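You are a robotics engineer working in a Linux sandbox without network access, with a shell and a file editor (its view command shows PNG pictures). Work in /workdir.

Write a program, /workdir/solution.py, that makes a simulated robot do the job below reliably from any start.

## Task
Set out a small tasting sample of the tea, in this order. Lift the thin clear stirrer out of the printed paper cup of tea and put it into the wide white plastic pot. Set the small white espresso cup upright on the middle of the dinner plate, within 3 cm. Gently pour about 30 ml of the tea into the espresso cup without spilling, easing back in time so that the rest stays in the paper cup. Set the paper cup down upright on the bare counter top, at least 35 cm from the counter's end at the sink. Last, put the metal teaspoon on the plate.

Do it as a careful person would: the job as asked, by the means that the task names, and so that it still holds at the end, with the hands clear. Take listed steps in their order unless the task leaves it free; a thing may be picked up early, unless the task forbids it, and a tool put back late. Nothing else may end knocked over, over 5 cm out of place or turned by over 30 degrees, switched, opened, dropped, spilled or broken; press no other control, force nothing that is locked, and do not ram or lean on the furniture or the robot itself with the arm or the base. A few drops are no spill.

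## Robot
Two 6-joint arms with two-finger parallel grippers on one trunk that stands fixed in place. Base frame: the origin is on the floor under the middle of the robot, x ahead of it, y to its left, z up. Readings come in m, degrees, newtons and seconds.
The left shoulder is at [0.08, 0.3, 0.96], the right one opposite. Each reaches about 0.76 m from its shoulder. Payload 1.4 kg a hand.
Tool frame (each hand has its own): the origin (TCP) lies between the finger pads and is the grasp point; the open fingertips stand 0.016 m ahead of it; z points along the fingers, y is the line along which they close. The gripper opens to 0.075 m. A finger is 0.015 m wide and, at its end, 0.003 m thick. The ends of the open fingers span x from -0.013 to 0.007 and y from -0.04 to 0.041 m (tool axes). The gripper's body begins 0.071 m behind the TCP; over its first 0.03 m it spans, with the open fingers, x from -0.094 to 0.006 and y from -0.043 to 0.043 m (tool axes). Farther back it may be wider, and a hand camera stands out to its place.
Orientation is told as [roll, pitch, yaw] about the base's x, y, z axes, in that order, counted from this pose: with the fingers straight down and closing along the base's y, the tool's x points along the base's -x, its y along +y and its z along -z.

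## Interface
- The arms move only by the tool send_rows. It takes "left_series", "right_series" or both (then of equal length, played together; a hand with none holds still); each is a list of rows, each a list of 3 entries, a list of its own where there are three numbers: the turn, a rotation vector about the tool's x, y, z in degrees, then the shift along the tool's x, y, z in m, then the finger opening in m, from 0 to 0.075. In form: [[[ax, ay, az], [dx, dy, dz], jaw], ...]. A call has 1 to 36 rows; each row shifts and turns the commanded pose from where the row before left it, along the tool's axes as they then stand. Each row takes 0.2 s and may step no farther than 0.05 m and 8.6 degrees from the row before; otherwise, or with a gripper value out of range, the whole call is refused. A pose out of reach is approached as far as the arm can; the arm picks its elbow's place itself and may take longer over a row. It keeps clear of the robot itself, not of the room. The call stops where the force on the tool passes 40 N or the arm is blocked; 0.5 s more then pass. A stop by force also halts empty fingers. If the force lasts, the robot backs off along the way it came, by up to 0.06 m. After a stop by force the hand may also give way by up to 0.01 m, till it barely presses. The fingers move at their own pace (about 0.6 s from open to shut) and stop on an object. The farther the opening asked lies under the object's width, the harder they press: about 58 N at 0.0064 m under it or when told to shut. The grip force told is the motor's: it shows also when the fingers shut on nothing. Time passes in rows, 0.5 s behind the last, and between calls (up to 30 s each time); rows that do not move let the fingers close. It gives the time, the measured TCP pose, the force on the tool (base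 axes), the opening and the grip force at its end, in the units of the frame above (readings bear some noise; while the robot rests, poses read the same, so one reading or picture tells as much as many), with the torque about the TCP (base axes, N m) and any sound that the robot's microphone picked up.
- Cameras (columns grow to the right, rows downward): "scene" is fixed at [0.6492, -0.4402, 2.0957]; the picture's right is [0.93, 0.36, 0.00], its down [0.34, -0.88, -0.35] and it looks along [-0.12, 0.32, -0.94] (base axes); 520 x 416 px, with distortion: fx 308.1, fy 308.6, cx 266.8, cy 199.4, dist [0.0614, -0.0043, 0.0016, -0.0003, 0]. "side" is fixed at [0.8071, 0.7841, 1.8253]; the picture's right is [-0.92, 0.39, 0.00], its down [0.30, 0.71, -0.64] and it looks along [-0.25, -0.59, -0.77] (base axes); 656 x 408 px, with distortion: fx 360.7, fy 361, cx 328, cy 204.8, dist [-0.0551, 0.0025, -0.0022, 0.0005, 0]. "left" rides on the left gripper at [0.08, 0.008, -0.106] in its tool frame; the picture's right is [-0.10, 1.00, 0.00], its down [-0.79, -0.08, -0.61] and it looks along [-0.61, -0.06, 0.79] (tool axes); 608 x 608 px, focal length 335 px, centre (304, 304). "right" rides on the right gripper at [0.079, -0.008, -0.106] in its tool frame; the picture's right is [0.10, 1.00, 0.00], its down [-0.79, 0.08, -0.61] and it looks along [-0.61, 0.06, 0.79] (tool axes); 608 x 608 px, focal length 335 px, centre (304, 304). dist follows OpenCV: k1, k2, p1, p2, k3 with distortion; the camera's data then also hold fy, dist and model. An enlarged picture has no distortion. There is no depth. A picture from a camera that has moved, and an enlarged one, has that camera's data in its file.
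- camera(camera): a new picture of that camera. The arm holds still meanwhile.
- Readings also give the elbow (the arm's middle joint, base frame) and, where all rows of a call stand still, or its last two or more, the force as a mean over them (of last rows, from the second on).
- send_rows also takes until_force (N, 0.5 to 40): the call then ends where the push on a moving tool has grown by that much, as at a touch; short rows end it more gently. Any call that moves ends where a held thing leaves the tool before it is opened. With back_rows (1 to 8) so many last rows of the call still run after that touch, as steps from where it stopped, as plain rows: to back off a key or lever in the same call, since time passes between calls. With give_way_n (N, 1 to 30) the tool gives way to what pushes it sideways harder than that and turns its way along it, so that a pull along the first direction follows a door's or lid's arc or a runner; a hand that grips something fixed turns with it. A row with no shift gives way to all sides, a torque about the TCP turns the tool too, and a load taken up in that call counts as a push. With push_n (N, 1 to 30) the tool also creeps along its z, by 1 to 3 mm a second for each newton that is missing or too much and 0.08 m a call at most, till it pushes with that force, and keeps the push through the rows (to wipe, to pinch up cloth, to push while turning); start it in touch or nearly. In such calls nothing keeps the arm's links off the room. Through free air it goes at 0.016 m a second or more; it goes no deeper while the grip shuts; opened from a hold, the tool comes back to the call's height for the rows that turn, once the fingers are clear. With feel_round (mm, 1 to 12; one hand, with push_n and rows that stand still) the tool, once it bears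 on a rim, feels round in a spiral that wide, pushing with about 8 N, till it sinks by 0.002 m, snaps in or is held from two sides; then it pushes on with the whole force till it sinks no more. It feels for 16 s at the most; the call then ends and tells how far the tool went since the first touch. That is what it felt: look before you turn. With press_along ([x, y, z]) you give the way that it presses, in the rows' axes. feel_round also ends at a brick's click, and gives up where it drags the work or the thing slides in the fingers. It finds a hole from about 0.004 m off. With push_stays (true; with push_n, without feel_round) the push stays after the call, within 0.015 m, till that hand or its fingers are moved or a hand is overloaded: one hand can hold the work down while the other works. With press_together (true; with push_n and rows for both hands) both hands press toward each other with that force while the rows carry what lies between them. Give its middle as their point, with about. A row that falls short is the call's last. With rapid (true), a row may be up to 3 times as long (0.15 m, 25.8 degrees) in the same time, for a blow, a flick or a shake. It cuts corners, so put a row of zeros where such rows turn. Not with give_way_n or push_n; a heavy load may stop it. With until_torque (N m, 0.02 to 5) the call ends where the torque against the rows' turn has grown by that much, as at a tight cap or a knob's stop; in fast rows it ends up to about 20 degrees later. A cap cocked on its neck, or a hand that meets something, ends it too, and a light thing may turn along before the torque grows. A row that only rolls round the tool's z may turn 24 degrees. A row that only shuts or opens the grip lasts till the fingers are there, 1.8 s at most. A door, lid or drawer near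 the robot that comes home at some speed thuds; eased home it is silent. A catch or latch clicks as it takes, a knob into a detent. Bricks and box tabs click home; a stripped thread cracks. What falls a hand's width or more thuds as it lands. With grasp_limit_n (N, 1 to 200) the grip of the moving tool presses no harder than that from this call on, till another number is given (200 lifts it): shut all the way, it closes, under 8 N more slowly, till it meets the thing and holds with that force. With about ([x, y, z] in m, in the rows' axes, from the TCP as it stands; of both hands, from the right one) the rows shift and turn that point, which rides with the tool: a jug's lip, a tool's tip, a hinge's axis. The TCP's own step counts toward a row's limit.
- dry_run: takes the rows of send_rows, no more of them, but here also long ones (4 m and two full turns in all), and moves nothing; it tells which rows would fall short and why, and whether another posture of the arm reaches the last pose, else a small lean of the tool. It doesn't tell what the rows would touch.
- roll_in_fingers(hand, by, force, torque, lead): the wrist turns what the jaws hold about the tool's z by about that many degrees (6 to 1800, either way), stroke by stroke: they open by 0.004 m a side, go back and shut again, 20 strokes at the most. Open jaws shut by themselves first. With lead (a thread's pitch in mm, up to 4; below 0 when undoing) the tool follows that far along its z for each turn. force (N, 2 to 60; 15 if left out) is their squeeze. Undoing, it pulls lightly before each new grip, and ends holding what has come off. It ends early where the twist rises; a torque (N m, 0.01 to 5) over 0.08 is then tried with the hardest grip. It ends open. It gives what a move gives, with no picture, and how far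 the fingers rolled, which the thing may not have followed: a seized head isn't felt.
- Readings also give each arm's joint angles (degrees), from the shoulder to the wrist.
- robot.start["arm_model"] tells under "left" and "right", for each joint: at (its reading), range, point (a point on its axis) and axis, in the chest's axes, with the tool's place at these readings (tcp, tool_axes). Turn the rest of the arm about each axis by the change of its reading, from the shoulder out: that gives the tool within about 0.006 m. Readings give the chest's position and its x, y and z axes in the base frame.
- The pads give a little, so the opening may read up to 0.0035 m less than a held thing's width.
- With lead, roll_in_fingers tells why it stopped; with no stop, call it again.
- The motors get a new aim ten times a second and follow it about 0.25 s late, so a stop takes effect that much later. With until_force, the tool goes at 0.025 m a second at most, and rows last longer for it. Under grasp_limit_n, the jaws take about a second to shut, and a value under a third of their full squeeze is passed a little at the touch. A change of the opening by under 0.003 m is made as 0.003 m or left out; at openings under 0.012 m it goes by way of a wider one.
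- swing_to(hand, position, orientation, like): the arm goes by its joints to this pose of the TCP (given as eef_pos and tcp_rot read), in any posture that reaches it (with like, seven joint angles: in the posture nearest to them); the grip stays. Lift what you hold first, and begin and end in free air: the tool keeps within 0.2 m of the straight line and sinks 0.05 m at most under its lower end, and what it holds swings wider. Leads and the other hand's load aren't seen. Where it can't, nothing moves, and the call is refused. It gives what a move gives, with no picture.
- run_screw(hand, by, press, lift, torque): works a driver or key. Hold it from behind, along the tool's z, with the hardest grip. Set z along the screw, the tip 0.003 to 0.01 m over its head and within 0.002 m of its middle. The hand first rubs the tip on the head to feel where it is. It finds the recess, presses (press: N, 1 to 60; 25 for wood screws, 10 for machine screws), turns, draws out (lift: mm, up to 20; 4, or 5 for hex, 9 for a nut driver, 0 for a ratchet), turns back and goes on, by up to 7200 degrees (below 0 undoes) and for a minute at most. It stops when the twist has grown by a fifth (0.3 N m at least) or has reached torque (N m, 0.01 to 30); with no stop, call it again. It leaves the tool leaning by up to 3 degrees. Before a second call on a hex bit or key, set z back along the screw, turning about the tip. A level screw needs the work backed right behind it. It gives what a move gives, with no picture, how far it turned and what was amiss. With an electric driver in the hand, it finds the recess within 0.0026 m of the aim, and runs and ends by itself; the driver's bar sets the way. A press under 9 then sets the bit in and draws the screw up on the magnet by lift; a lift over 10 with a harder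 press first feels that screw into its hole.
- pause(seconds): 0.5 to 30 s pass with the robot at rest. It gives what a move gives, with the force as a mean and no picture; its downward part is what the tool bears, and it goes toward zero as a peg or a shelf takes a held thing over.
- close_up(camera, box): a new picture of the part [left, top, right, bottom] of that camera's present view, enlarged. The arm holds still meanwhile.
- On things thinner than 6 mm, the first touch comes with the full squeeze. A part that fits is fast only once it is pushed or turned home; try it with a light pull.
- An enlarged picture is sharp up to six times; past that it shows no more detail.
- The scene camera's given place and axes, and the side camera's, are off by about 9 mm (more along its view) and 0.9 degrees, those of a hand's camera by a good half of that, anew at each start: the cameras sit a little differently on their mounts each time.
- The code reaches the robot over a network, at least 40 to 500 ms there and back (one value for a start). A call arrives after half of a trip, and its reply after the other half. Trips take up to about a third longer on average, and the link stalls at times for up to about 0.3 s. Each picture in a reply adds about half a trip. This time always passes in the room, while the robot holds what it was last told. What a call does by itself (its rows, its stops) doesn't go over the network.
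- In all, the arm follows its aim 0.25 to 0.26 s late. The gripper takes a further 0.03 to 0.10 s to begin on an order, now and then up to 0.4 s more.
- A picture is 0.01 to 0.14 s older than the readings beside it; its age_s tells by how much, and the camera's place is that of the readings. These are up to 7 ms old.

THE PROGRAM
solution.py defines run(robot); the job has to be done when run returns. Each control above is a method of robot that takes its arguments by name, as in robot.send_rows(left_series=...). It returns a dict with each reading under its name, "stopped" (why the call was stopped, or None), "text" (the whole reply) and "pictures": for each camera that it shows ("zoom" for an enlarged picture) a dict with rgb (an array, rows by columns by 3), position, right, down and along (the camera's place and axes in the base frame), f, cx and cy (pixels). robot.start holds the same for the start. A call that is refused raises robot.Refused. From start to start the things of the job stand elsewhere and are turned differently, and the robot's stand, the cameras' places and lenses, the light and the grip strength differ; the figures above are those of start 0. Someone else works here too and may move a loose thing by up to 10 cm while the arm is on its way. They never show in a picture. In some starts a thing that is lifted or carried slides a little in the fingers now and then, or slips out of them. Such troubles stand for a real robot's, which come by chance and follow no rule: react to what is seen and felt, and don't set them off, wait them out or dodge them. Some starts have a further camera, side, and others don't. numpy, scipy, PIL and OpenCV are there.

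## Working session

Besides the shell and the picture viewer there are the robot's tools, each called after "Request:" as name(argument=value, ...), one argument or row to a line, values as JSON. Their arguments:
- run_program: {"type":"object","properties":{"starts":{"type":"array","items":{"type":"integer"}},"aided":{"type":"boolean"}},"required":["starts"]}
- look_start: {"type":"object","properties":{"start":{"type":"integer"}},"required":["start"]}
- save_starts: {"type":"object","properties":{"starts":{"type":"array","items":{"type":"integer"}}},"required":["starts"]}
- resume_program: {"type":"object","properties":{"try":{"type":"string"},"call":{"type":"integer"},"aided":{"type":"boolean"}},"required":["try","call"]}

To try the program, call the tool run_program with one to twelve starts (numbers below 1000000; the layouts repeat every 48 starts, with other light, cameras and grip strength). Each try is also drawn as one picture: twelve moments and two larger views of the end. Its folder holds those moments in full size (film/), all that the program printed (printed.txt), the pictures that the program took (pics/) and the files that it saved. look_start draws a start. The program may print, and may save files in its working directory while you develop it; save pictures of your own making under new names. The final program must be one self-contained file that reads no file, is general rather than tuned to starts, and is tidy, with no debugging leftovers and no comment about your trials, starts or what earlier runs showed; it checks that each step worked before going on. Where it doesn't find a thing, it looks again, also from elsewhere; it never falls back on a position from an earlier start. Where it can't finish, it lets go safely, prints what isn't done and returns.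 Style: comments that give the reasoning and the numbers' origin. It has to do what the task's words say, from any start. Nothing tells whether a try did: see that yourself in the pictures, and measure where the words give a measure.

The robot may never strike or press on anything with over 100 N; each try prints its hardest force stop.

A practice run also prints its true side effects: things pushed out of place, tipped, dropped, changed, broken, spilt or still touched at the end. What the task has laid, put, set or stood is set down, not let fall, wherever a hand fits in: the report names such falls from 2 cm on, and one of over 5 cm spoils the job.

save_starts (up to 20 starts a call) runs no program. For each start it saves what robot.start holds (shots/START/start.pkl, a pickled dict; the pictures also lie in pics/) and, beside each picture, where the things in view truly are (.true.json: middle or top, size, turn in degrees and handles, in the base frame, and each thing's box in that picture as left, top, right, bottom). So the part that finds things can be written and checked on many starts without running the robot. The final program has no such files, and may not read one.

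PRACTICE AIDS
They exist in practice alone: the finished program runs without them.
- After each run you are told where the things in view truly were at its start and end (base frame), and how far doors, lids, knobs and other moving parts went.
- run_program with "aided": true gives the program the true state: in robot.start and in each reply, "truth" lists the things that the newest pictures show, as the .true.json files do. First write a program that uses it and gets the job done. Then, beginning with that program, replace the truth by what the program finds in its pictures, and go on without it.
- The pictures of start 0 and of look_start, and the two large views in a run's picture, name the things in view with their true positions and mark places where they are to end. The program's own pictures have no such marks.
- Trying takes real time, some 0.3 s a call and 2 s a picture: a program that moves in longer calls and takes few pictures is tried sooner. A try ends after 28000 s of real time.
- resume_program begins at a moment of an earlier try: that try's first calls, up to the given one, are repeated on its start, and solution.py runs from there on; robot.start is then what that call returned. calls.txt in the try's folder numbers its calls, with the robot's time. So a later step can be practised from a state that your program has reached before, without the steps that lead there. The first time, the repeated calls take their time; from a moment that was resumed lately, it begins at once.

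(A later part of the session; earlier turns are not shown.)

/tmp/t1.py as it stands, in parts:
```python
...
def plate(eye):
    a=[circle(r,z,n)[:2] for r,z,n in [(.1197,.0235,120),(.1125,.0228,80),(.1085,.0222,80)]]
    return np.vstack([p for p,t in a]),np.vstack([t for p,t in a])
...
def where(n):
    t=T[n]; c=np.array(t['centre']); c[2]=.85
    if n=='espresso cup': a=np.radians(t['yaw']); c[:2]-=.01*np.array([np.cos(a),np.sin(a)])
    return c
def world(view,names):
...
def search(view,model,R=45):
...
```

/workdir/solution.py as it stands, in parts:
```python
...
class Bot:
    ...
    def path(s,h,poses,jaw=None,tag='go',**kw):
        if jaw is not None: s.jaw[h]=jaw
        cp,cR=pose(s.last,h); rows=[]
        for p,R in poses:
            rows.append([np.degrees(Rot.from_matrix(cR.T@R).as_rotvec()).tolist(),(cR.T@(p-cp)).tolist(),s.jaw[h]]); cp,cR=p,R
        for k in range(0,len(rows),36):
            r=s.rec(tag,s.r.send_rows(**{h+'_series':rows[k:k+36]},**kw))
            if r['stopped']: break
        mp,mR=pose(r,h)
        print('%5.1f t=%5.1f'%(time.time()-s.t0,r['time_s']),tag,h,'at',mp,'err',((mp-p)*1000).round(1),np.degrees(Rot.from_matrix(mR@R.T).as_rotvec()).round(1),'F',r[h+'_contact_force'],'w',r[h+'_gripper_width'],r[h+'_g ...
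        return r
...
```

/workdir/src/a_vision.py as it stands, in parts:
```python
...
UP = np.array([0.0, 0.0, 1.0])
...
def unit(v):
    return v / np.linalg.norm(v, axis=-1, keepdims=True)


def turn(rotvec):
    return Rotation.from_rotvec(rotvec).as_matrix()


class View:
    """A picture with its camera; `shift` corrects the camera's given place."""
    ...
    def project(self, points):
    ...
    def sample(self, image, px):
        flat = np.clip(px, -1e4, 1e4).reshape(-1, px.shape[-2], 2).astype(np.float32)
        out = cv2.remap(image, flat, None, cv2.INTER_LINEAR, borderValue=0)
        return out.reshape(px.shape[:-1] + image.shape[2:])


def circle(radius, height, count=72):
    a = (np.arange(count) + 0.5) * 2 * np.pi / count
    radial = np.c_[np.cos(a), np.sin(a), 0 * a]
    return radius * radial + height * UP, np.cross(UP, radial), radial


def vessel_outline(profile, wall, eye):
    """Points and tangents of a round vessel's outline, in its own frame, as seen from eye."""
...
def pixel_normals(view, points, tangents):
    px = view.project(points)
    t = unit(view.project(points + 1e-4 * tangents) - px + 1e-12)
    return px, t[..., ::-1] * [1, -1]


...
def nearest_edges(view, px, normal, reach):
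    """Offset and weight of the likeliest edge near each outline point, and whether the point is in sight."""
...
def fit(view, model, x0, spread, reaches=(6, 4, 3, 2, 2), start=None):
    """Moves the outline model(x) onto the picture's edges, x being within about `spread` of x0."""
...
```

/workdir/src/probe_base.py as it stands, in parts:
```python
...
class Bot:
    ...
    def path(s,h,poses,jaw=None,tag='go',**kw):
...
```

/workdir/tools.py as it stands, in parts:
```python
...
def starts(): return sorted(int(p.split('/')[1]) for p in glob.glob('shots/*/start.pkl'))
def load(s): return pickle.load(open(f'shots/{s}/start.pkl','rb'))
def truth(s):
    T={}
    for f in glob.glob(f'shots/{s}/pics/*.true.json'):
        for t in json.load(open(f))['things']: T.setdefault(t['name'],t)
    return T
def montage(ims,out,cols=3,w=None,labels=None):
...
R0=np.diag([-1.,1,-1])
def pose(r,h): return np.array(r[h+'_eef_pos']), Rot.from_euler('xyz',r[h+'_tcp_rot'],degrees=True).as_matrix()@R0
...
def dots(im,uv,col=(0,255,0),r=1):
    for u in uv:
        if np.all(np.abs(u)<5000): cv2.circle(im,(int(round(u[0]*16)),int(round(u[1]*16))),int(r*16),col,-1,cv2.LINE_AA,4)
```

View /tmp/a.png

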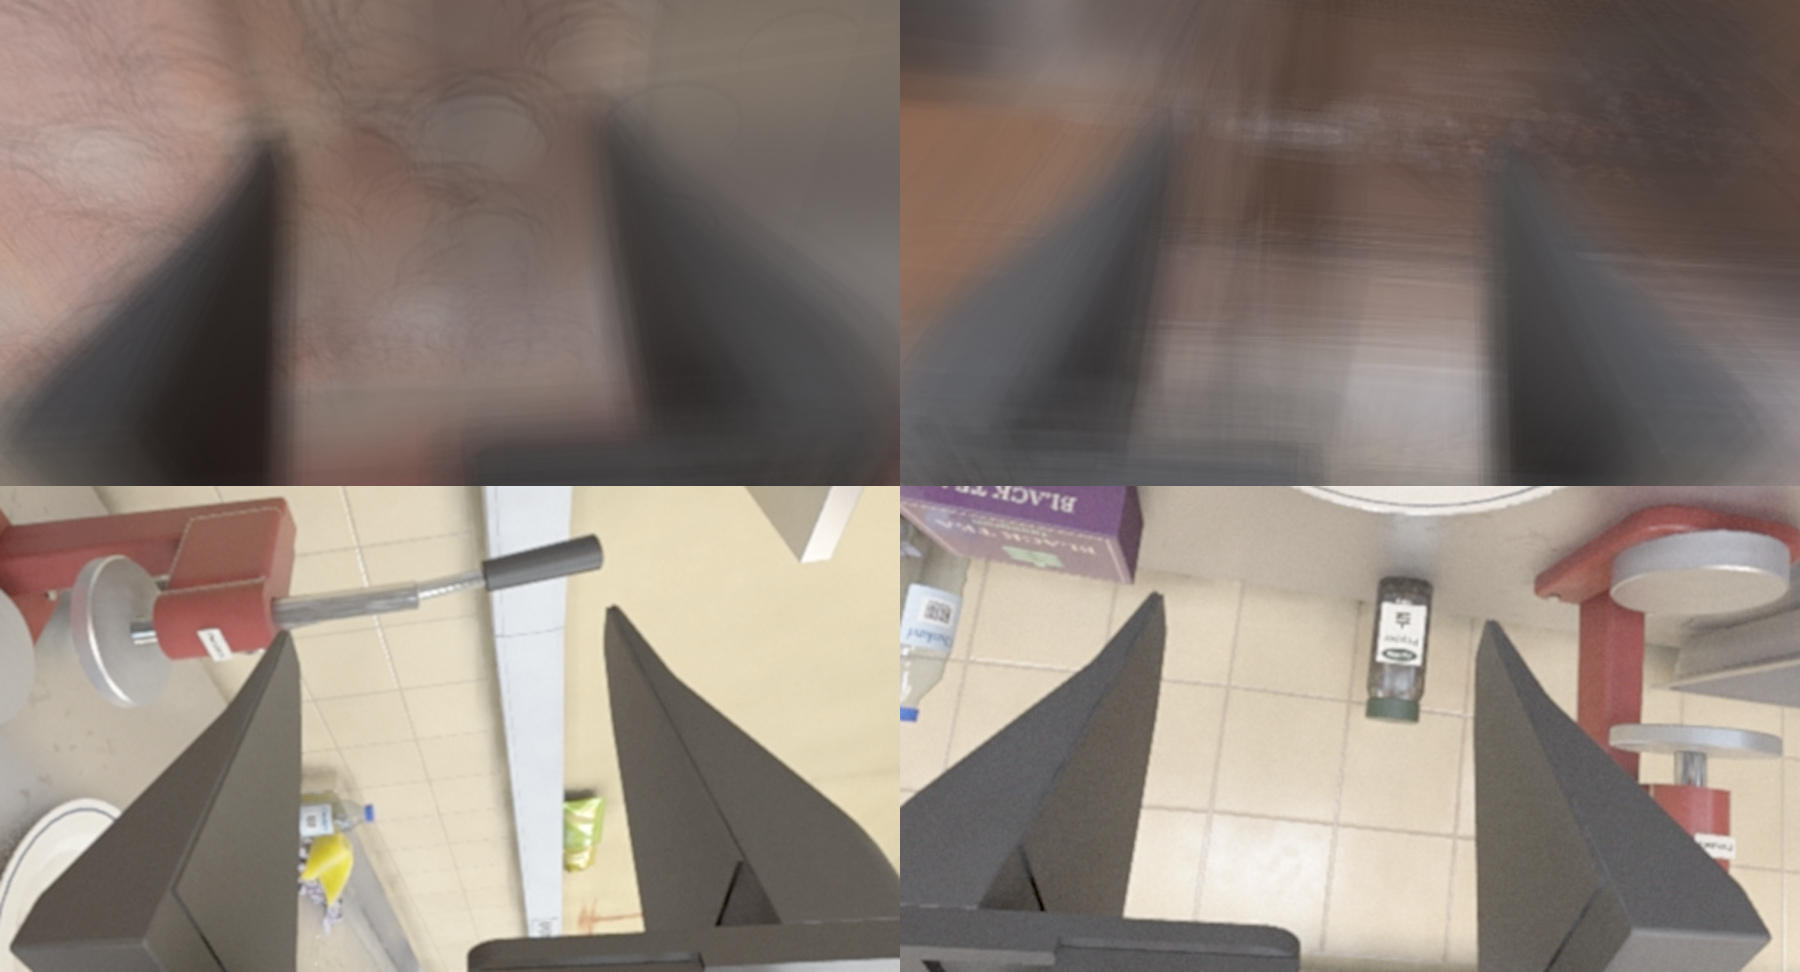

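```bash
cd /workdir; cat > bundle.py <<'E'
exec(open('/workdir/src/a_vision.py').read())
from tools import *
def bundle(views, models, x0, spread, reaches=(6,4,3,2,2,2)):
    """models[i](x)->place(x)"""
    x=np.array(x0,float); spread=np.asarray(spread,float)
    for reach in reaches:
        J=[];O=[];W=[]
        for v,m in zip(views,models):
            place=m(x); px,n=pixel_normals(v,*place(x)); o,w,seen=nearest_edges(v,px,n,reach)
            J.append(np.stack([((v.project(place(x+d)[0])-px)*n).sum(1) for d in np.diag(spread)*.01],1)/.01);O.append(o);W.append(w)
        J=np.vstack(J);O=np.hstack(O);W=np.hstack(W); z0=(x-x0)/spread; z=np.zeros(len(x))
        for _ in range(6):
            w=.5*W/(1+((O-J@z)/(.35*reach))**2)**2; H=(J.T*w)@J+np.eye(len(x)); z=np.linalg.solve(H,(J.T*w)@O-z0)
        x=x+z*spread
    return x,(W*(abs(O-J@z)<1.2)).mean(),np.sqrt(np.diag(np.linalg.inv(H)))*spread
def toolview(pic,last,h):
    P,R=pose(last,h); q=dict(pic); q['position']=R.T@(pic['position']-P)
    for k in ('right','down','along'): q[k]=R.T@pic[k]
    return View(q)
def poly(V,counts):
    P=[];T=[]
    for a,b,n in zip(V[:-1],V[1:],counts):
        s=((np.arange(n)+.5)/n)[:,None]; P.append(a+s*(b-a)); T.append(unit(b-a)+0*s)
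    return np.vstack(P),np.vstack(T)
E
cat > /tmp/t2.py <<'E'
import sys; sys.path.insert(0,'/workdir')
from bundle import *
def fingers(sh,w):
    yo2,yo1,zo1,yo0,yi0,xi0,zi0,xi1,xi2=sh
    V=np.array([[.007,yo2,-.04],[.007,yo1,zo1],[.007,yo0,.016],[.007,yi0,.016],[xi0,yi0,zi0],[xi1,0,-.015],[xi2,0,-.03]])
    P,T=poly(V,[20,12,4,8,14,10]); P=P+[0,w/2,0]
    return np.vstack([P,P*[1,-1,1]]),np.vstack([T,T*[1,-1,1]])
sh0=np.array([.0175,.005,-.003,.003,0,-.004,.016,-.023,-.035])
def coarse(v,sh,w):
    P,T=fingers(sh,w); best=(-1e9,)
    L=cv2.GaussianBlur(v.lab[...,0],(0,0),1.2); gx=cv2.Sobel(L,-1,1,0)/8; gy=cv2.Sobel(L,-1,0,1)/8
    sg=np.r_[np.ones(len(P)//2),-np.ones(len(P)//2)]
    g=np.arange(-.012,.0121,.001); G=np.stack(np.meshgrid(g,g,g[::2]),-1).reshape(-1,3)@v.axes
    px0,n=pixel_normals(v,P,T); px=v.project(P+G[:,None])
    a=(v.sample(gx,px)*n[:,0]+v.sample(gy,px)*n[:,1])*sg
    sc=(a/(abs(a)+1.5)).mean(1)
    k=sc.argmax(); return G[k],sc[k]
views=[];ws=[];grp=[]
for i,run in enumerate(['006_start1','006_start49']):
    L=pickle.load(open(f'runs/{run}/log.pkl','rb'))
    for k,h in ((16,'left'),(18,'left'),(28,'right'),(32,'right'),(59,'right')):
        views.append(toolview(L[k][1]['pictures'][h],L[k][2],h)); ws.append(L[k][2][h+'_gripper_width']); grp.append(2*i+(h=='right'))
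t0=np.zeros((4,6))
for v,w,g in zip(views,ws,grp):
    if w>.07: t0[g,:3],s=coarse(v,sh0,w); print(g,t0[g,:3].round(4),s)
def mk(v,w,g):
    def place(x):
        P,T=fingers(x[:9],w); y=x[9+6*g:15+6*g]; return P@turn(y[3:]).T+y[:3],T
    return lambda x:place
x,sc,sd=bundle(views,[mk(*a) for a in zip(views,ws,grp)],np.r_[sh0,t0.ravel()],np.r_[[.003]*9,([.004]*3+[.008]*3)*4],(8,8,6,6,4,3,2,2))
print(sc,(x[:9]*1000).round(1),(sd[:9]*1000).round(1)); print((x[9:].reshape(4,6)*1000).round(1))
sh=x[:9]; ims=[]
for v,w,g in list(zip(views,ws,grp))[5:9]:
    im=(255*(v.rgb[:,:,::-1]/255.)**.6).astype(np.uint8); im=cv2.resize(im,None,fx=2,fy=2); dots(im,2*v.project(mk(v,w,g)(x)(x)[0])+.5); ims.append(im[480:900,200:1000])
montage(ims,'/tmp/a.png',2)
for h in ('left','right'):
    X=[]
    for s in starts():
        d=load(s); v=toolview(d['pictures'][h],d,h); P,T=fingers(sh,d[h+'_gripper_width']); t,c=coarse(v,sh,.075)
        y,sc,seen=fit(v,lambda _:lambda y:(P@turn(y[3:]).T+y[:3],T),np.zeros(6),np.array([.006]*3+[.008]*3),(4,3,2,2),np.r_[t,0,0,0])
        X.append(np.r_[y*1000,sc,c])
    X=np.array(X); ok=X[:,6]>.7; print(h,ok.sum(),X[ok].mean(0).round(2),X[ok].std(0).round(2),X[:,6].min())
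E
python3 /tmp/t2.py
```

```text
0 [-0.0073 -0.0007  0.0095] 0.16305798238538283
1 [0.0051 0.0116 0.0031] 0.16674538034739966
1 [0.0119 0.0029 0.0014] 0.17279459521491977
2 [ 0.0034 -0.0077 -0.0132] 0.1608045669071006
3 [-0.0049  0.0115 -0.0021] 0.19696732587290602
3 [ 0.0014 -0.0102  0.0019] 0.16903073263964374
0.27039742 [ 20.2   4.8  -1.6   4.8   0.8  -6.2  17.6 -23.1 -32.6] [0.4 0.3 0.8 0.3 0.2 1.  1.3 1.  1.2]
[[ -9.1  -1.9  12.   -3.4  -2.8  -1.8]
 [ 12.4   2.6   3.    3.    3.3  -6.6]
 [  1.9  -8.  -13.6  -2.5  -0.8   2.4]
 [  1.1  -9.6   3.6   3.4  -0.   -2.7]]
left 0 [nan nan nan nan nan nan nan nan] [nan nan nan nan nan nan nan nan] 0.05046661461100859
right 0 [nan nan nan nan nan nan nan nan] [nan nan nan nan nan nan nan nan] 0.12885438694673426/tmp/t2.py:42: RuntimeWarning: Mean of empty slice.
  X=np.array(X); ok=X[:,6]>.7; print(h,ok.sum(),X[ok].mean(0).round(2),X[ok].std(0).round(2),X[:,6].min())
numpy/_core/_methods.py:136: RuntimeWarning: invalid value encountered in divide
  ret = um.true_divide(
numpy/_core/_methods.py:222: RuntimeWarning: Degrees of freedom <= 0 for slice
  ret = _var(a, axis=axis, dtype=dtype, out=out, ddof=ddof,
numpy/_core/_methods.py:180: RuntimeWarning: invalid value encountered in divide
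  arrmean = um.true_divide(arrmean, div, out=arrmean,
numpy/_core/_methods.py:211: RuntimeWarning: invalid value encountered in divide
  ret = um.true_divide(
```

View /tmp/a.png

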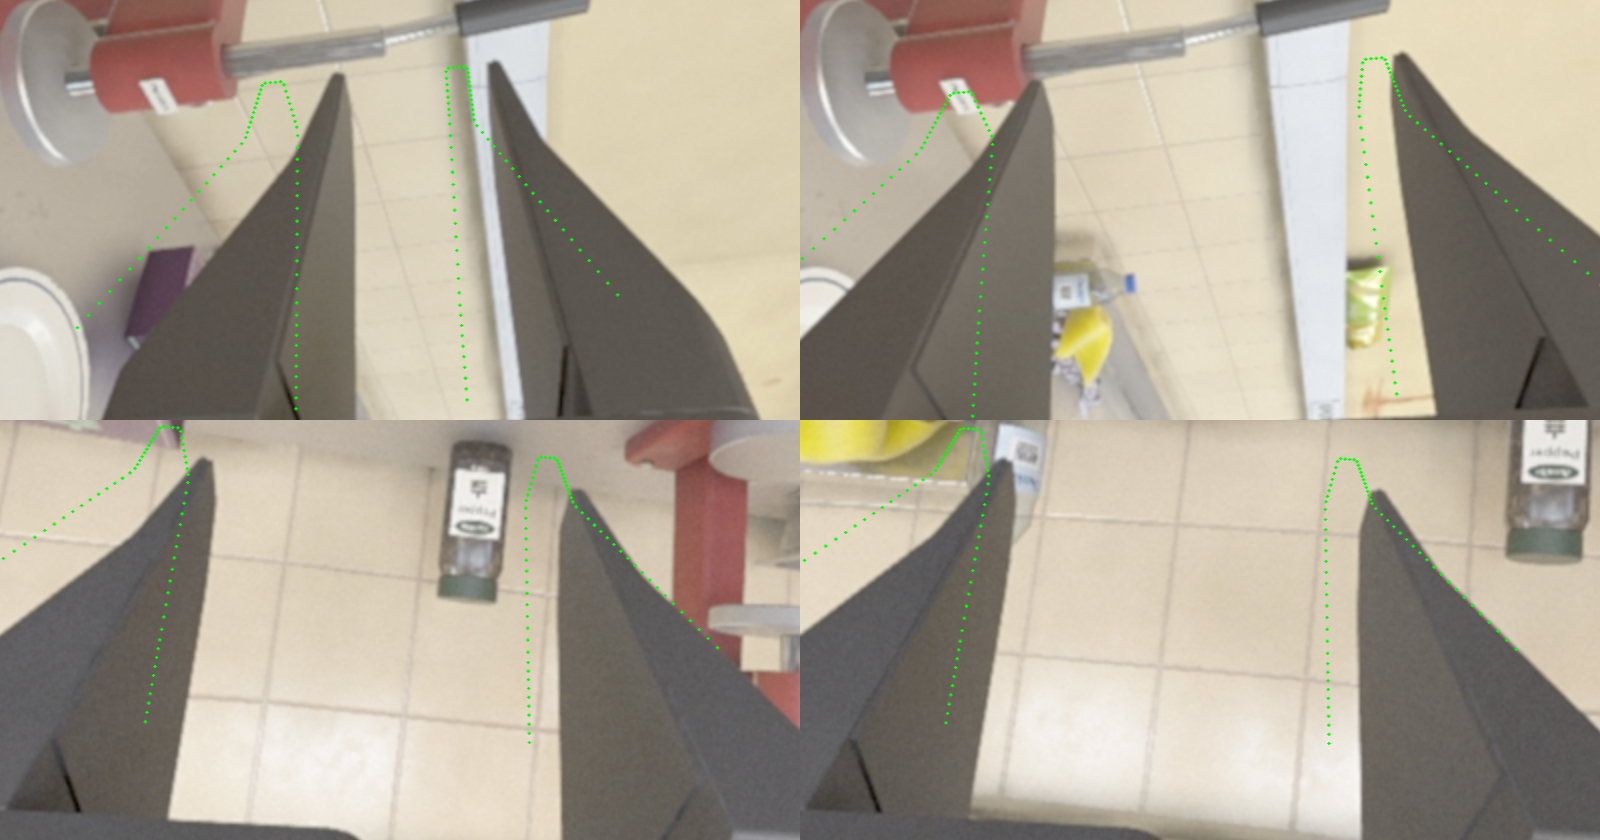

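```bash
cd /workdir; sed -i 's/sg=np.r_\[np.ones/sg=-np.r_[np.ones/; s/sh0=np.array(.*/sh0=np.array([.014,.0045,-.003,.002,0,-.004,.014,-.023,-.035])/' /tmp/t2.py; python3 /tmp/t2.py 2>&1 | tail -14
```

```text
0 [ 0.0031  0.0013 -0.0025] 0.6465347640028982
1 [ 0.0105 -0.004  -0.0042] 0.6255322510184635
1 [ 0.0113 -0.0041 -0.0036] 0.635850960560567
2 [-0.0046  0.0015 -0.0009] 0.6696271720663316
3 [-0.0019 -0.0028 -0.0012] 0.6830239872683972
3 [-0.0006 -0.003  -0.0028] 0.6865346122627036
0.9037142 [ 19.7   7.4 -10.6   2.7   0.1  -5.2  16.3 -27.6 -36.2] [0.2 0.2 0.5 0.1 0.1 0.5 0.6 0.5 0.6]
[[ 2.6  1.  -5.5  3.3 -1.3 -1. ]
 [10.1 -4.2 -6.6  7.7 -2.   3.3]
 [-4.8  1.4 -2.2 -5.2 -0.3  4.3]
 [-1.5 -2.4 -3.5  0.8 -2.7  4.6]]
left 55 [-0.11 -0.45 -0.57 -0.36 -0.35 -1.28  0.94  0.71] [4.39 3.2  3.6  4.1  3.24 2.8  0.03 0.03] 0.3986377716064453
right 30 [-1.03  0.59 -1.58  2.66  0.34  0.05  0.92  0.47] [4.17 3.31 5.72 4.04 2.93 2.67 0.03 0.1 ] 0.31502659180585074
```

View /tmp/a.png

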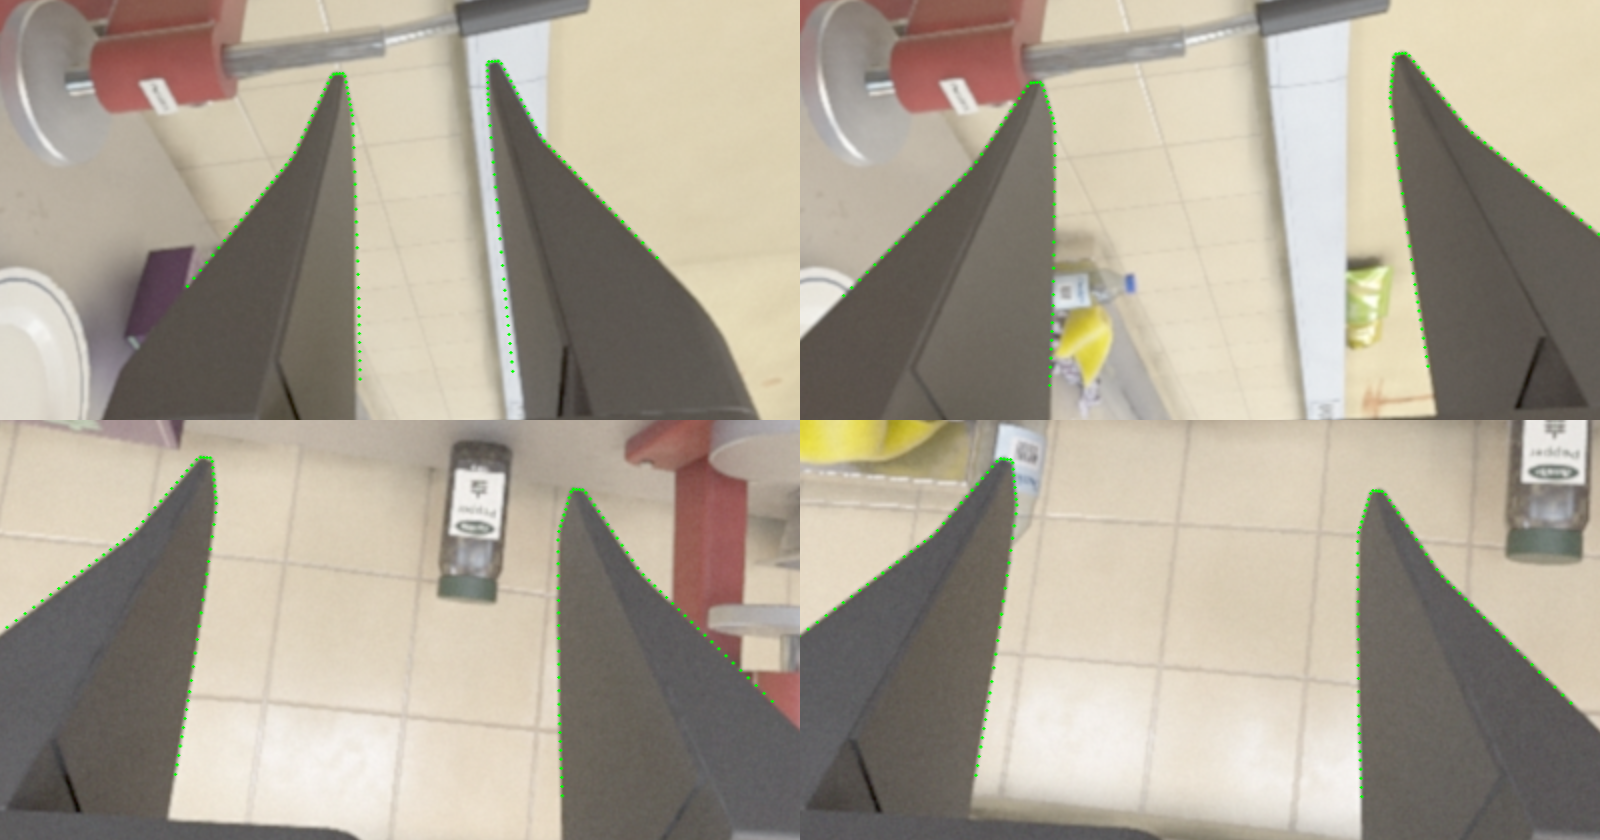

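```bash
cd /workdir; sed -i 's/yo2,yo1,zo1,yo0,yi0,xi0,zi0,xi1,xi2=sh/yo2,yo1,zo1,yo0,yi0,xi0,zi0,xi1,xi2,y1,y2=sh/; s/\[xi1,0,-.015\],\[xi2,0,-.03\]/[xi1,y1,-.015],[xi2,y2,-.03]/; s/-.023,-.035\])/-.023,-.035,0,0])/; s/x\[:9\]/x[:11]/g; s/sd\[:9\]/sd[:11]/; s/x\[9+6\*g:15+6\*g\]/x[11+6*g:17+6*g]/; s/\[.003\]\*9/[.003]*11/; s/x\[9:\]/x[11:]/; s/.014,.0045,-.003,.002,0,-.004,.014/.019,.007,-.010,.0027,0,-.005,.016/' /tmp/t2.py; python3 /tmp/t2.py 2>&1 | tail -7
cat > /tmp/t3.py <<'E'
import sys; sys.path.insert(0,'/workdir'); sys.path.insert(0,'/tmp')
from bundle import *
import t1
names=['paper cup','deli pot','espresso cup','dinner plate']
lab='p_r0 p_r1 p_h pot_r0 pot_r1 pot_h e_r0 e_r1 e_z1 e_r2 e_wall e_h ring_o ring_oz ring_i ring_iz plate_z'.split()
sh0=np.array([.0245,.0345,.088,.038,.045,.061,.019,.029,.02,.031,.003,.055,.1125,.0228,.1085,.0222,.0235])
def outline(n,s,e,s0):
    # same sampling as for s0, linearised shape change
    def one(s):
        if n==0: return [(s[0],0),(s[1],s[2])],.0007
        if n==1: return [(s[3],0),(s[4],s[5])],.001
        if n==2: return [(s[6],0),(s[7],s[8]),(s[9],s[11])],s[10]
    if n==3:
        a=[circle(r,z,k)[:2] for r,z,k in [(.1197,s[16],120),(s[12],s[13],80),(s[14],s[15],80)]]
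        return np.vstack([p for p,t in a]),np.vstack([t for p,t in a])
    pr0,w0=one(s0); pr,w=one(s); pr0=np.array(pr0);pr=np.array(pr)
    P,T=vessel_outline(pr0,w0,e); r=np.hypot(P[:,0],P[:,1]); z=P[:,2]
    inner=r<np.interp(z,pr0[:,1],pr0[:,0])-1e-5
    dr=np.interp(z,pr0[:,1],pr[:,0]-pr0[:,0])-inner*(w-w0); dz=np.interp(z,pr0[:,1],pr[:,1]-pr0[:,1])
    return P*np.c_[1+dr/r,1+dr/r,np.ones(len(r))]+dz[:,None]*UP,T
views=[];grp=[];init=[];use=[]
for run in ['006_start1','006_start49']:
    L=pickle.load(open(f'runs/{run}/log.pkl','rb'))
    for k in (24,26,28,32,36,39,42,45):
        v=View(L[k][1]['pictures']['right']); m=t1.world(v,names)
        x,sc,seen=fit(v,m,np.zeros(6),np.array([.015]*3+[.06]*3),(12,10,8,6,4,3,2,2),t1.search(v,m))
        if sc<.5: continue
        views.append(v);grp.append(len(init)); use.append([0,1,2,3] if k<39 else [2,3] if k==39 else [2])
        if k>=39: views.append(View(L[k+1][1]['pictures']['zoom']));grp.append(len(init)); use.append(use[-1])
        init.append(x)
    vs=[View(L[k][1]['pictures']['zoom']) for k in (1,2,3,5)]
    v=vs[-1]; m=t1.world(v,names)
    x,sc,seen=fit(v,m,np.zeros(6),np.array([.015]*3+[.02]*3),(12,10,8,6,4,3,2,2),t1.search(v,m,60)); print(sc,x.round(4))
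    for v in vs: views.append(v);grp.append(len(init)); use.append([0,1,2,3])
    init.append(x)
N=len(sh0)
def mk(v,g,u):
    def model(x0):
        y0=x0[N+8+6*g:N+14+6*g]; e=v.eye-turn(y0[3:]).T@y0[:3]
        def place(x):
            y=x[N+8+6*g:N+14+6*g]; O=[outline(n,x[:N],e-t1.where(names[n]),x0[:N]) for n in u]
            P=np.vstack([o[0]+t1.where(names[n])+np.r_[x[N+2*n:N+2*n+2],0] for o,n in zip(O,u)]); T=np.vstack([o[1] for o in O])
            return (P-v.eye)@turn(y[3:]).T+v.eye+y[:3],T@turn(y[3:]).T
        return place
    return model
M=[mk(*a) for a in zip(views,grp,use)]
x,sc,sd=bundle(views,M,np.r_[sh0,np.zeros(8),np.ravel(init)],np.r_[[.002]*N,[.001]*8,([.015]*3+[.05]*3)*len(init)],(8,6,4,3,2,2))
print(sc); print({l:round(a*1000,1) for l,a in zip(lab,x)}); print((x[N:N+8]*1000).round(1))
ims=[]
for i in (-4,-3,-2,-1,-7,-9):
    v=views[i]; im=cv2.resize(v.rgb[:,:,::-1],None,fx=2,fy=2); px=2*v.project(M[i](x)(x)[0])+.5; dots(im,px[::2],r=.9)
    c=(v.size).astype(int); ims.append(im[c[1]-280:c[1]+280,c[0]-300:c[0]+300])
montage(ims,'/tmp/a.png',3)
E
python3 /tmp/t3.py
```

```text
0.97035164 [ 19.7   7.6 -11.    2.7   0.1  -6.   15.7 -31.  -43.3   0.9   1.7] [0.2 0.2 0.5 0.1 0.1 0.6 0.6 0.9 1.2 0.2 0.2]
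[[ 2.4  1.  -5.1  3.2 -0.3 -0.9]
 [10.1 -4.2 -6.6  7.1 -1.8  2.2]
 [-4.9  1.4 -1.9 -4.7  0.5  5.5]
 [-1.7 -2.4 -3.3  0.6 -1.7  2.4]]
left 55 [-0.23 -0.48 -0.31  0.2   0.33 -0.51  0.95  0.72] [4.41 3.21 3.62 4.24 3.27 2.98 0.02 0.03] 0.5163849662331974
right 31 [-1.05  0.55 -1.57  2.07  1.16 -0.58  0.93  0.47] [4.14 3.29 5.76 4.25 2.94 2.79 0.03 0.1 ] 0.3374526640948127
0.8861705235072544 [-0.0113 -0.0104 -0.0034  0.0063  0.0073  0.0034]
0.8585725365615473 [ 0.0033 -0.0037 -0.0138  0.0011 -0.0002  0.0109]
0.49915522
{'p_r0': np.float64(23.4), 'p_r1': np.float64(34.8), 'p_h': np.float64(88.4), 'pot_r0': np.float64(36.0), 'pot_r1': np.float64(45.2), 'pot_h': np.float64(61.5), 'e_r0': np.float64(17.6), 'e_r1': np.float64(27.8), 'e_z1': np.float64(20.4), 'e_r2': np.float64(30.8), 'e_wall': np.float64(3.4), 'e_h': np.float64(55.6), 'ring_o': np.float64(111.3), 'ring_oz': np.float64(19.5), 'ring_i': np.float64(107.3), 'ring_iz': np.float64(19.1), 'plate_z': np.float64(20.1)}
[ 0.4 -0.4 -0.5  0.6 -0.1 -0.   0.  -0.4]
```

View /tmp/a.png

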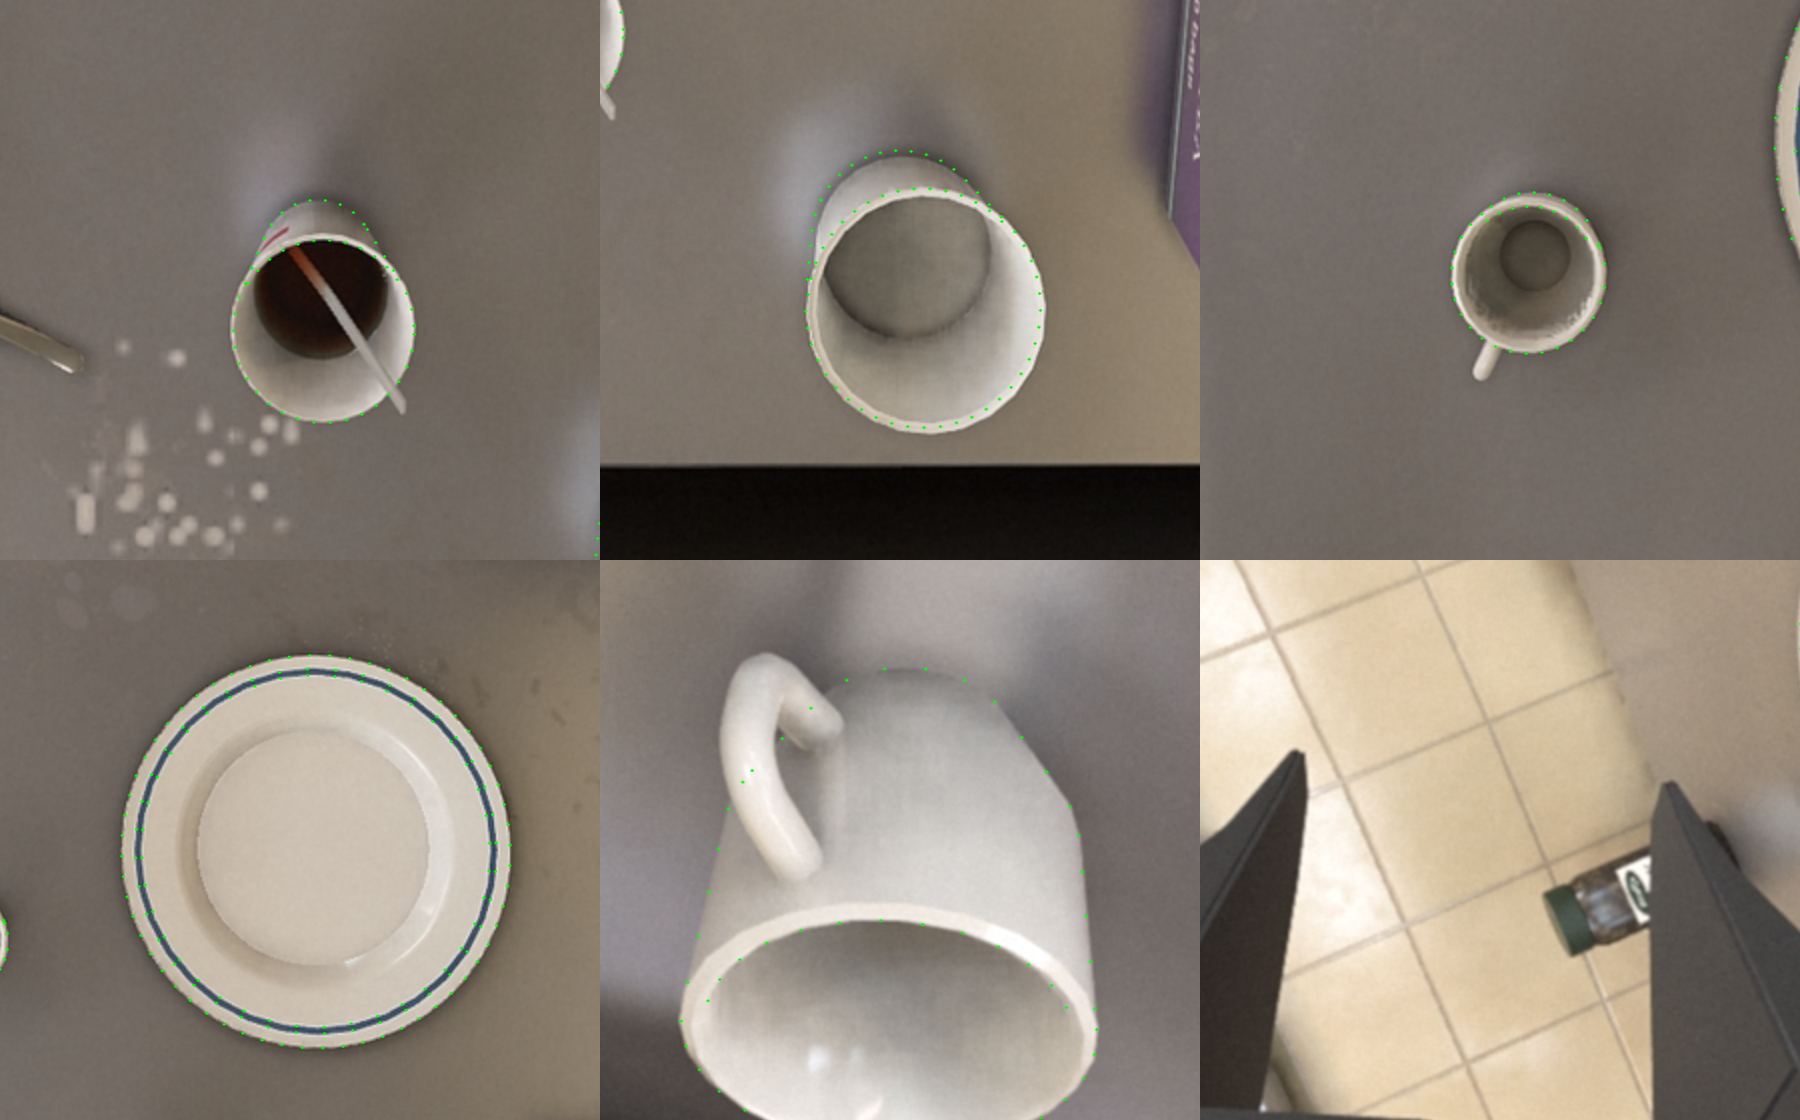

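```bash
cd /workdir; cp src/a_vision.py old_vision.py; sed -i 's#/workdir/src/a_vision.py#/workdir/old_vision.py#' bundle.py /tmp/t1.py
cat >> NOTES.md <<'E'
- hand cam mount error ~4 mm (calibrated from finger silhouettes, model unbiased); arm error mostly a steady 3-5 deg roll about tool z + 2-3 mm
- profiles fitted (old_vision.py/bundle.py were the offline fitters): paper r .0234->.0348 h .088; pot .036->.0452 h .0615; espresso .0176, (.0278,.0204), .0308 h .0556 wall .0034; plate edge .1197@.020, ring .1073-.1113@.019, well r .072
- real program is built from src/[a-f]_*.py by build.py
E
cat > src/a_vision.py <<'E'
import copy

import cv2
import numpy as np
from scipy.spatial.transform import Rotation

# ---------------------------------------------------------------------------- geometry
# Lengths are in metres, angles in degrees. A pose is a 4 x 4 matrix; most functions
# also take stacks of them, so that thousands of candidates are weighed at once.

UP = np.array([0.0, 0.0, 1.0])
COUNTER = 0.85                              # height of the counter top over the floor
FINGERS_DOWN = np.diag([-1.0, 1.0, -1.0])   # the tool's axes at roll = pitch = yaw = 0


class Trouble(Exception):
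    """A step went wrong in a way that a fresh look and another attempt may mend."""


def unit(v):
    return v / np.linalg.norm(v, axis=-1, keepdims=True)


def turn(rotvec):
    """Rotation matrices from rotation vectors in radians."""
    rotvec = np.asarray(rotvec, float)
    return Rotation.from_rotvec(rotvec.reshape(-1, 3)).as_matrix().reshape(rotvec.shape + (3,))


def rotvec_of(matrix):
    return Rotation.from_matrix(matrix.reshape(-1, 3, 3)).as_rotvec().reshape(matrix.shape[:-1])


def about(axis, degrees):
    """Rotation matrices about the x (0), y (1) or z (2) axis."""
    return turn(np.radians(degrees)[..., None] * np.eye(3)[axis])


def heading(degrees):
    a = np.radians(degrees)
    return np.stack([np.cos(a), np.sin(a), 0 * a], -1)


def bearing(v):
    return np.degrees(np.arctan2(v[..., 1], v[..., 0]))


def wrap(degrees):
    return (degrees + 180) % 360 - 180


def rigid(rotation=np.eye(3), place=np.zeros(3)):
    place = np.asarray(place, float)
    pose = np.zeros(np.broadcast_shapes(rotation.shape[:-2], place.shape[:-1]) + (4, 4))
    pose[..., :3, :3], pose[..., :3, 3], pose[..., 3, 3] = rotation, place, 1
    return pose


def shifted(pose, by):
    return rigid(pose[..., :3, :3], pose[..., :3, 3] + by)


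def carry(pose, points):
    """Points (n x 3) of a pose's own frame in the frame that the pose is told in."""
    return points @ np.swapaxes(pose[..., :3, :3], -1, -2) + pose[..., None, :3, 3]


def pointing(azimuth, pitch):
    """Tool axes with the fingers `pitch` under the horizontal and closing level."""
    return about(2, azimuth) @ about(1, np.asarray(pitch) - 90.0) @ FINGERS_DOWN


def tilt_of(pose):
    return np.degrees(np.arccos(np.clip(pose[..., 2, 2], -1, 1)))


def combinations(*choices):
    """Every combination of the choices, as one flat array for each."""
    return [g.ravel() for g in np.meshgrid(*[np.asarray(c, float) for c in choices], indexing="ij")]


# ---------------------------------------------------------------------------- pictures

class View:
    """A picture with its camera. `clear` is zero where the picture is not to be used."""

    def __init__(self, picture):
        self.rgb = picture["rgb"]
        self.size = np.array(self.rgb.shape[1::-1])
        self.eye = np.asarray(picture["position"], float)
        self.axes = np.array([picture["right"], picture["down"], picture["along"]], float)
        self.focal = np.array([picture["f"], picture.get("fy", picture["f"])], float)
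        self.centre = np.array([picture["cx"], picture["cy"]], float) - 0.5   # to pixel indices
        self.dist = picture.get("dist")
        lab = cv2.cvtColor(self.rgb.astype(np.float32) / 255, cv2.COLOR_RGB2Lab)
        self.lab = cv2.GaussianBlur(lab, (0, 0), 0.8)
        self.clear = np.ones(self.rgb.shape[:2], np.float32)

    def moved(self, pose):
        """The same picture with its camera told in another frame."""
        other = copy.copy(self)
        other.eye = pose[:3, :3] @ self.eye + pose[:3, 3]
        other.axes = self.axes @ pose[:3, :3].T
        return other

    def project(self, points):
        c = (points - self.eye) @ self.axes.T
        xy = np.clip(c[..., :2] / np.maximum(c[..., 2:], 1e-4), -3, 3)
        if self.dist is not None:
            k1, k2, p1, p2, k3 = self.dist
            x, y = xy[..., 0], xy[..., 1]
            r2 = np.minimum(x * x + y * y, 2)
            k = 1 + r2 * (k1 + r2 * (k2 + r2 * k3))
            xy = np.stack([x * k + 2 * p1 * x * y + p2 * (r2 + 2 * x * x),
                           y * k + 2 * p2 * x * y + p1 * (r2 + 2 * y * y)], -1)
        return xy * self.focal + self.centre

    def without(self, *hulls, rim=3):
        """The same picture with the convex hull of each point set, plus `rim` pixels, masked."""
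        other = copy.copy(self)
        other.clear = self.clear.copy()
        for points in hulls:
            points = points[(points - self.eye) @ self.axes[2] > 0.01]
            if len(points) > 2:
                hull = cv2.convexHull(self.project(points).round().astype(np.int32))
                cv2.fillConvexPoly(other.clear, hull, 0)
                cv2.polylines(other.clear, [hull], True, 0, 2 * rim + 1)
        return other


def sample(image, px):
    """Bilinear values of the image at pixel places (... x n x 2); zero outside it."""
    rows = px.reshape(-1, px.shape[-2], 2).astype(np.float32)
    step = 30000   # cv2.remap takes under 32768 rows
    out = [cv2.remap(image, rows[k:k + step], None, cv2.INTER_LINEAR) for k in range(0, len(rows), step)]
    return np.concatenate(out).reshape(px.shape[:-1] + image.shape[2:])


# An outline is a pair of arrays: points, and the direction of the edge at each of them.

def join(outlines):
    return tuple(np.concatenate(part) for part in zip(*outlines))


def placed(outline, pose):
    return carry(pose, outline[0]), outline[1] @ np.swapaxes(pose[..., :3, :3], -1, -2)


def circle(radius, height, count):
    radial = heading((np.arange(count) + 0.5) * 360 / count)
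    return radius * radial + height * UP, np.cross(UP, radial)


def polyline(corners, counts):
    parts = []
    for a, b, n in zip(corners[:-1], corners[1:], counts):
        share = (np.arange(n)[:, None] + 0.5) / n
        parts.append((a + share * (b - a), unit(b - a) + 0 * share))
    return join(parts)


def pixel_normals(view, outline):
    px = view.project(outline[0])
    along = unit(view.project(outline[0] + 1e-4 * outline[1]) - px + 1e-12)
    return px, along[..., ::-1] * [1, -1]


def edge_match(view, outline, shifts, blur):
    """How well the outline, moved by each of the shifts, lies on edges that run its way (0 to 1)."""
    lab = cv2.GaussianBlur(view.lab, (0, 0), blur)
    gx, gy = (cv2.Sobel(lab, -1, dx, 1 - dx, scale=blur / 8) for dx in (1, 0))
    xx, yy, xy = (gx * gx).sum(2), (gy * gy).sum(2), (gx * gy).sum(2)
    # Edge direction as a doubled angle, so that light-on-dark and dark-on-light agree. Its
    # length saturates at one Lab unit a pixel: a faint true edge counts like a loud one.
    field = np.dstack([xx - yy, 2 * xy]) * (view.clear / (xx + yy + 1.0))[..., None]
    normal = pixel_normals(view, outline)[1]
    doubled = np.c_[normal[:, 0] ** 2 - normal[:, 1] ** 2, 2 * normal[:, 0] * normal[:, 1]]
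    scores = [(sample(field, view.project(outline[0] + part[:, None])) * doubled).sum(-1).mean(-1)
              for part in np.array_split(shifts, len(shifts) // 4000 + 1)]
    return np.concatenate(scores)


def nearest_edges(view, px, normal, reach):
    """Offset and weight of the likeliest edge within `reach` pixels across each outline point."""
    grid = px[:, None] + np.arange(-reach - 2, reach + 3.0)[:, None] * normal[:, None]
    side = 1.5 * normal[:, None, ::-1] * [1, -1]
    lab = sum(sample(view.lab, grid + k * side) for k in (-1, 0, 1)) / 3
    clear = np.minimum(sample(view.clear, grid + side), sample(view.clear, grid - side)) > 0.99
    step = np.linalg.norm(lab[:, 2:] - lab[:, :-2], axis=-1) / 2 * (clear[:, 2:] & clear[:, :-2])
    before, here, after = step[:, :-2], step[:, 1:-1], step[:, 2:]
    offsets = np.arange(-reach, reach + 1.0)
    worth = (here > before) * (here >= after) * (before > 0) * (after > 0) * here ** 2 / (here ** 2 + 1)
    best = np.argmax(worth * np.exp(-(offsets / reach) ** 2), axis=1)
    i = np.arange(len(px)), best
    fine = 0.5 * (before[i] - after[i]) / np.minimum(before[i] - 2 * here[i] + after[i], -1e-6)
    seen = clear[:, reach + 2]
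    return offsets[best] + np.clip(fine, -0.5, 0.5), worth[i] * seen, seen


def fit(view, outline_at, start, spread, reaches=(6, 4, 3, 2, 2)):
    """Finds the x, expected within about `spread` of zero, that lays outline_at(x) on the edges.

    Returns x, how well each point found its edge (0 to 1) and which points were in sight.
    """
    x, spread = np.array(start, float), np.asarray(spread, float)
    for reach in reaches:
        px, normal = pixel_normals(view, outline_at(x))
        offset, weight, seen = nearest_edges(view, px, normal, reach)
        slope = np.stack([((view.project(outline_at(x + d)[0]) - px) * normal).sum(1)
                          for d in 0.01 * np.diag(spread)], 1) / 0.01
        z = np.zeros(len(x))
        for _ in range(6):
            # Neighbouring points share their errors, so each counts as a quarter of a one-pixel reading.
            w = 0.25 * weight / (1 + ((offset - slope @ z) / (0.35 * reach)) ** 2) ** 2
            z = np.linalg.solve((slope.T * w) @ slope + np.eye(len(x)), (slope.T * w) @ offset - x / spread)
        x = x + z * spread
    return x, weight * (np.abs(offset - slope @ z) < 1.5), seen


def box_of_shifts(view, across, step, depth=0.0, depth_step=1.0):
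    """Shifts on a grid in the camera's axes."""
    side = np.arange(-round(across / step), round(across / step) + 1) * step
    deep = np.arange(-round(depth / depth_step), round(depth / depth_step) + 1) * depth_step
    return np.stack(combinations(side, side, deep), 1) @ view.axes
E
cat > src/b_things.py <<'E'


# ---------------------------------------------------------------------------- the things
# Shapes were measured in enlarged pictures and agree with the things' overall sizes to 1 mm.
# A thing's own frame has its origin under its middle, z up; `pose` is where it is believed to be.

class Thing:
    name = ""
    pose = None

    @property
    def place(self):
        return self.pose[:3, 3]

    def edges(self, eye):
        """Its outline in the room, as seen from `eye`."""
        return placed(self.outline(self.pose[:3, :3].T @ (eye - self.place)), self.pose)

    def posts(self):
        """Upright cylinders (x, y, radius, top) that enclose it where it stands."""
        return []


class Vessel(Thing):
    """A round vessel; `profile` lists (outer radius, height) from its foot to its rim."""

    def __init__(self, name, profile, wall):
        self.name, self.profile, self.wall = name, np.array(profile), wall
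        self.radius, self.height = self.profile[-1]
        self.hull = np.vstack([circle(r, z, 16)[0] for r, z in profile])

    def outline(self, eye):
        steps = np.diff(self.profile, axis=0)
        normals = np.vstack([[0, -1], unit(np.c_[steps[:, 1], -steps[:, 0]]), [0, 1]])
        parts = []
        for k, (r, z) in enumerate(self.profile):
            points, along = circle(r, z, int(r / 0.0005))   # a point every 3 mm
            out = np.cross(along, UP)
            below, above = (((n[0] * out + n[1] * UP) * (eye - points)).sum(1) > 0 for n in normals[k:k + 2])
            if k == len(steps):
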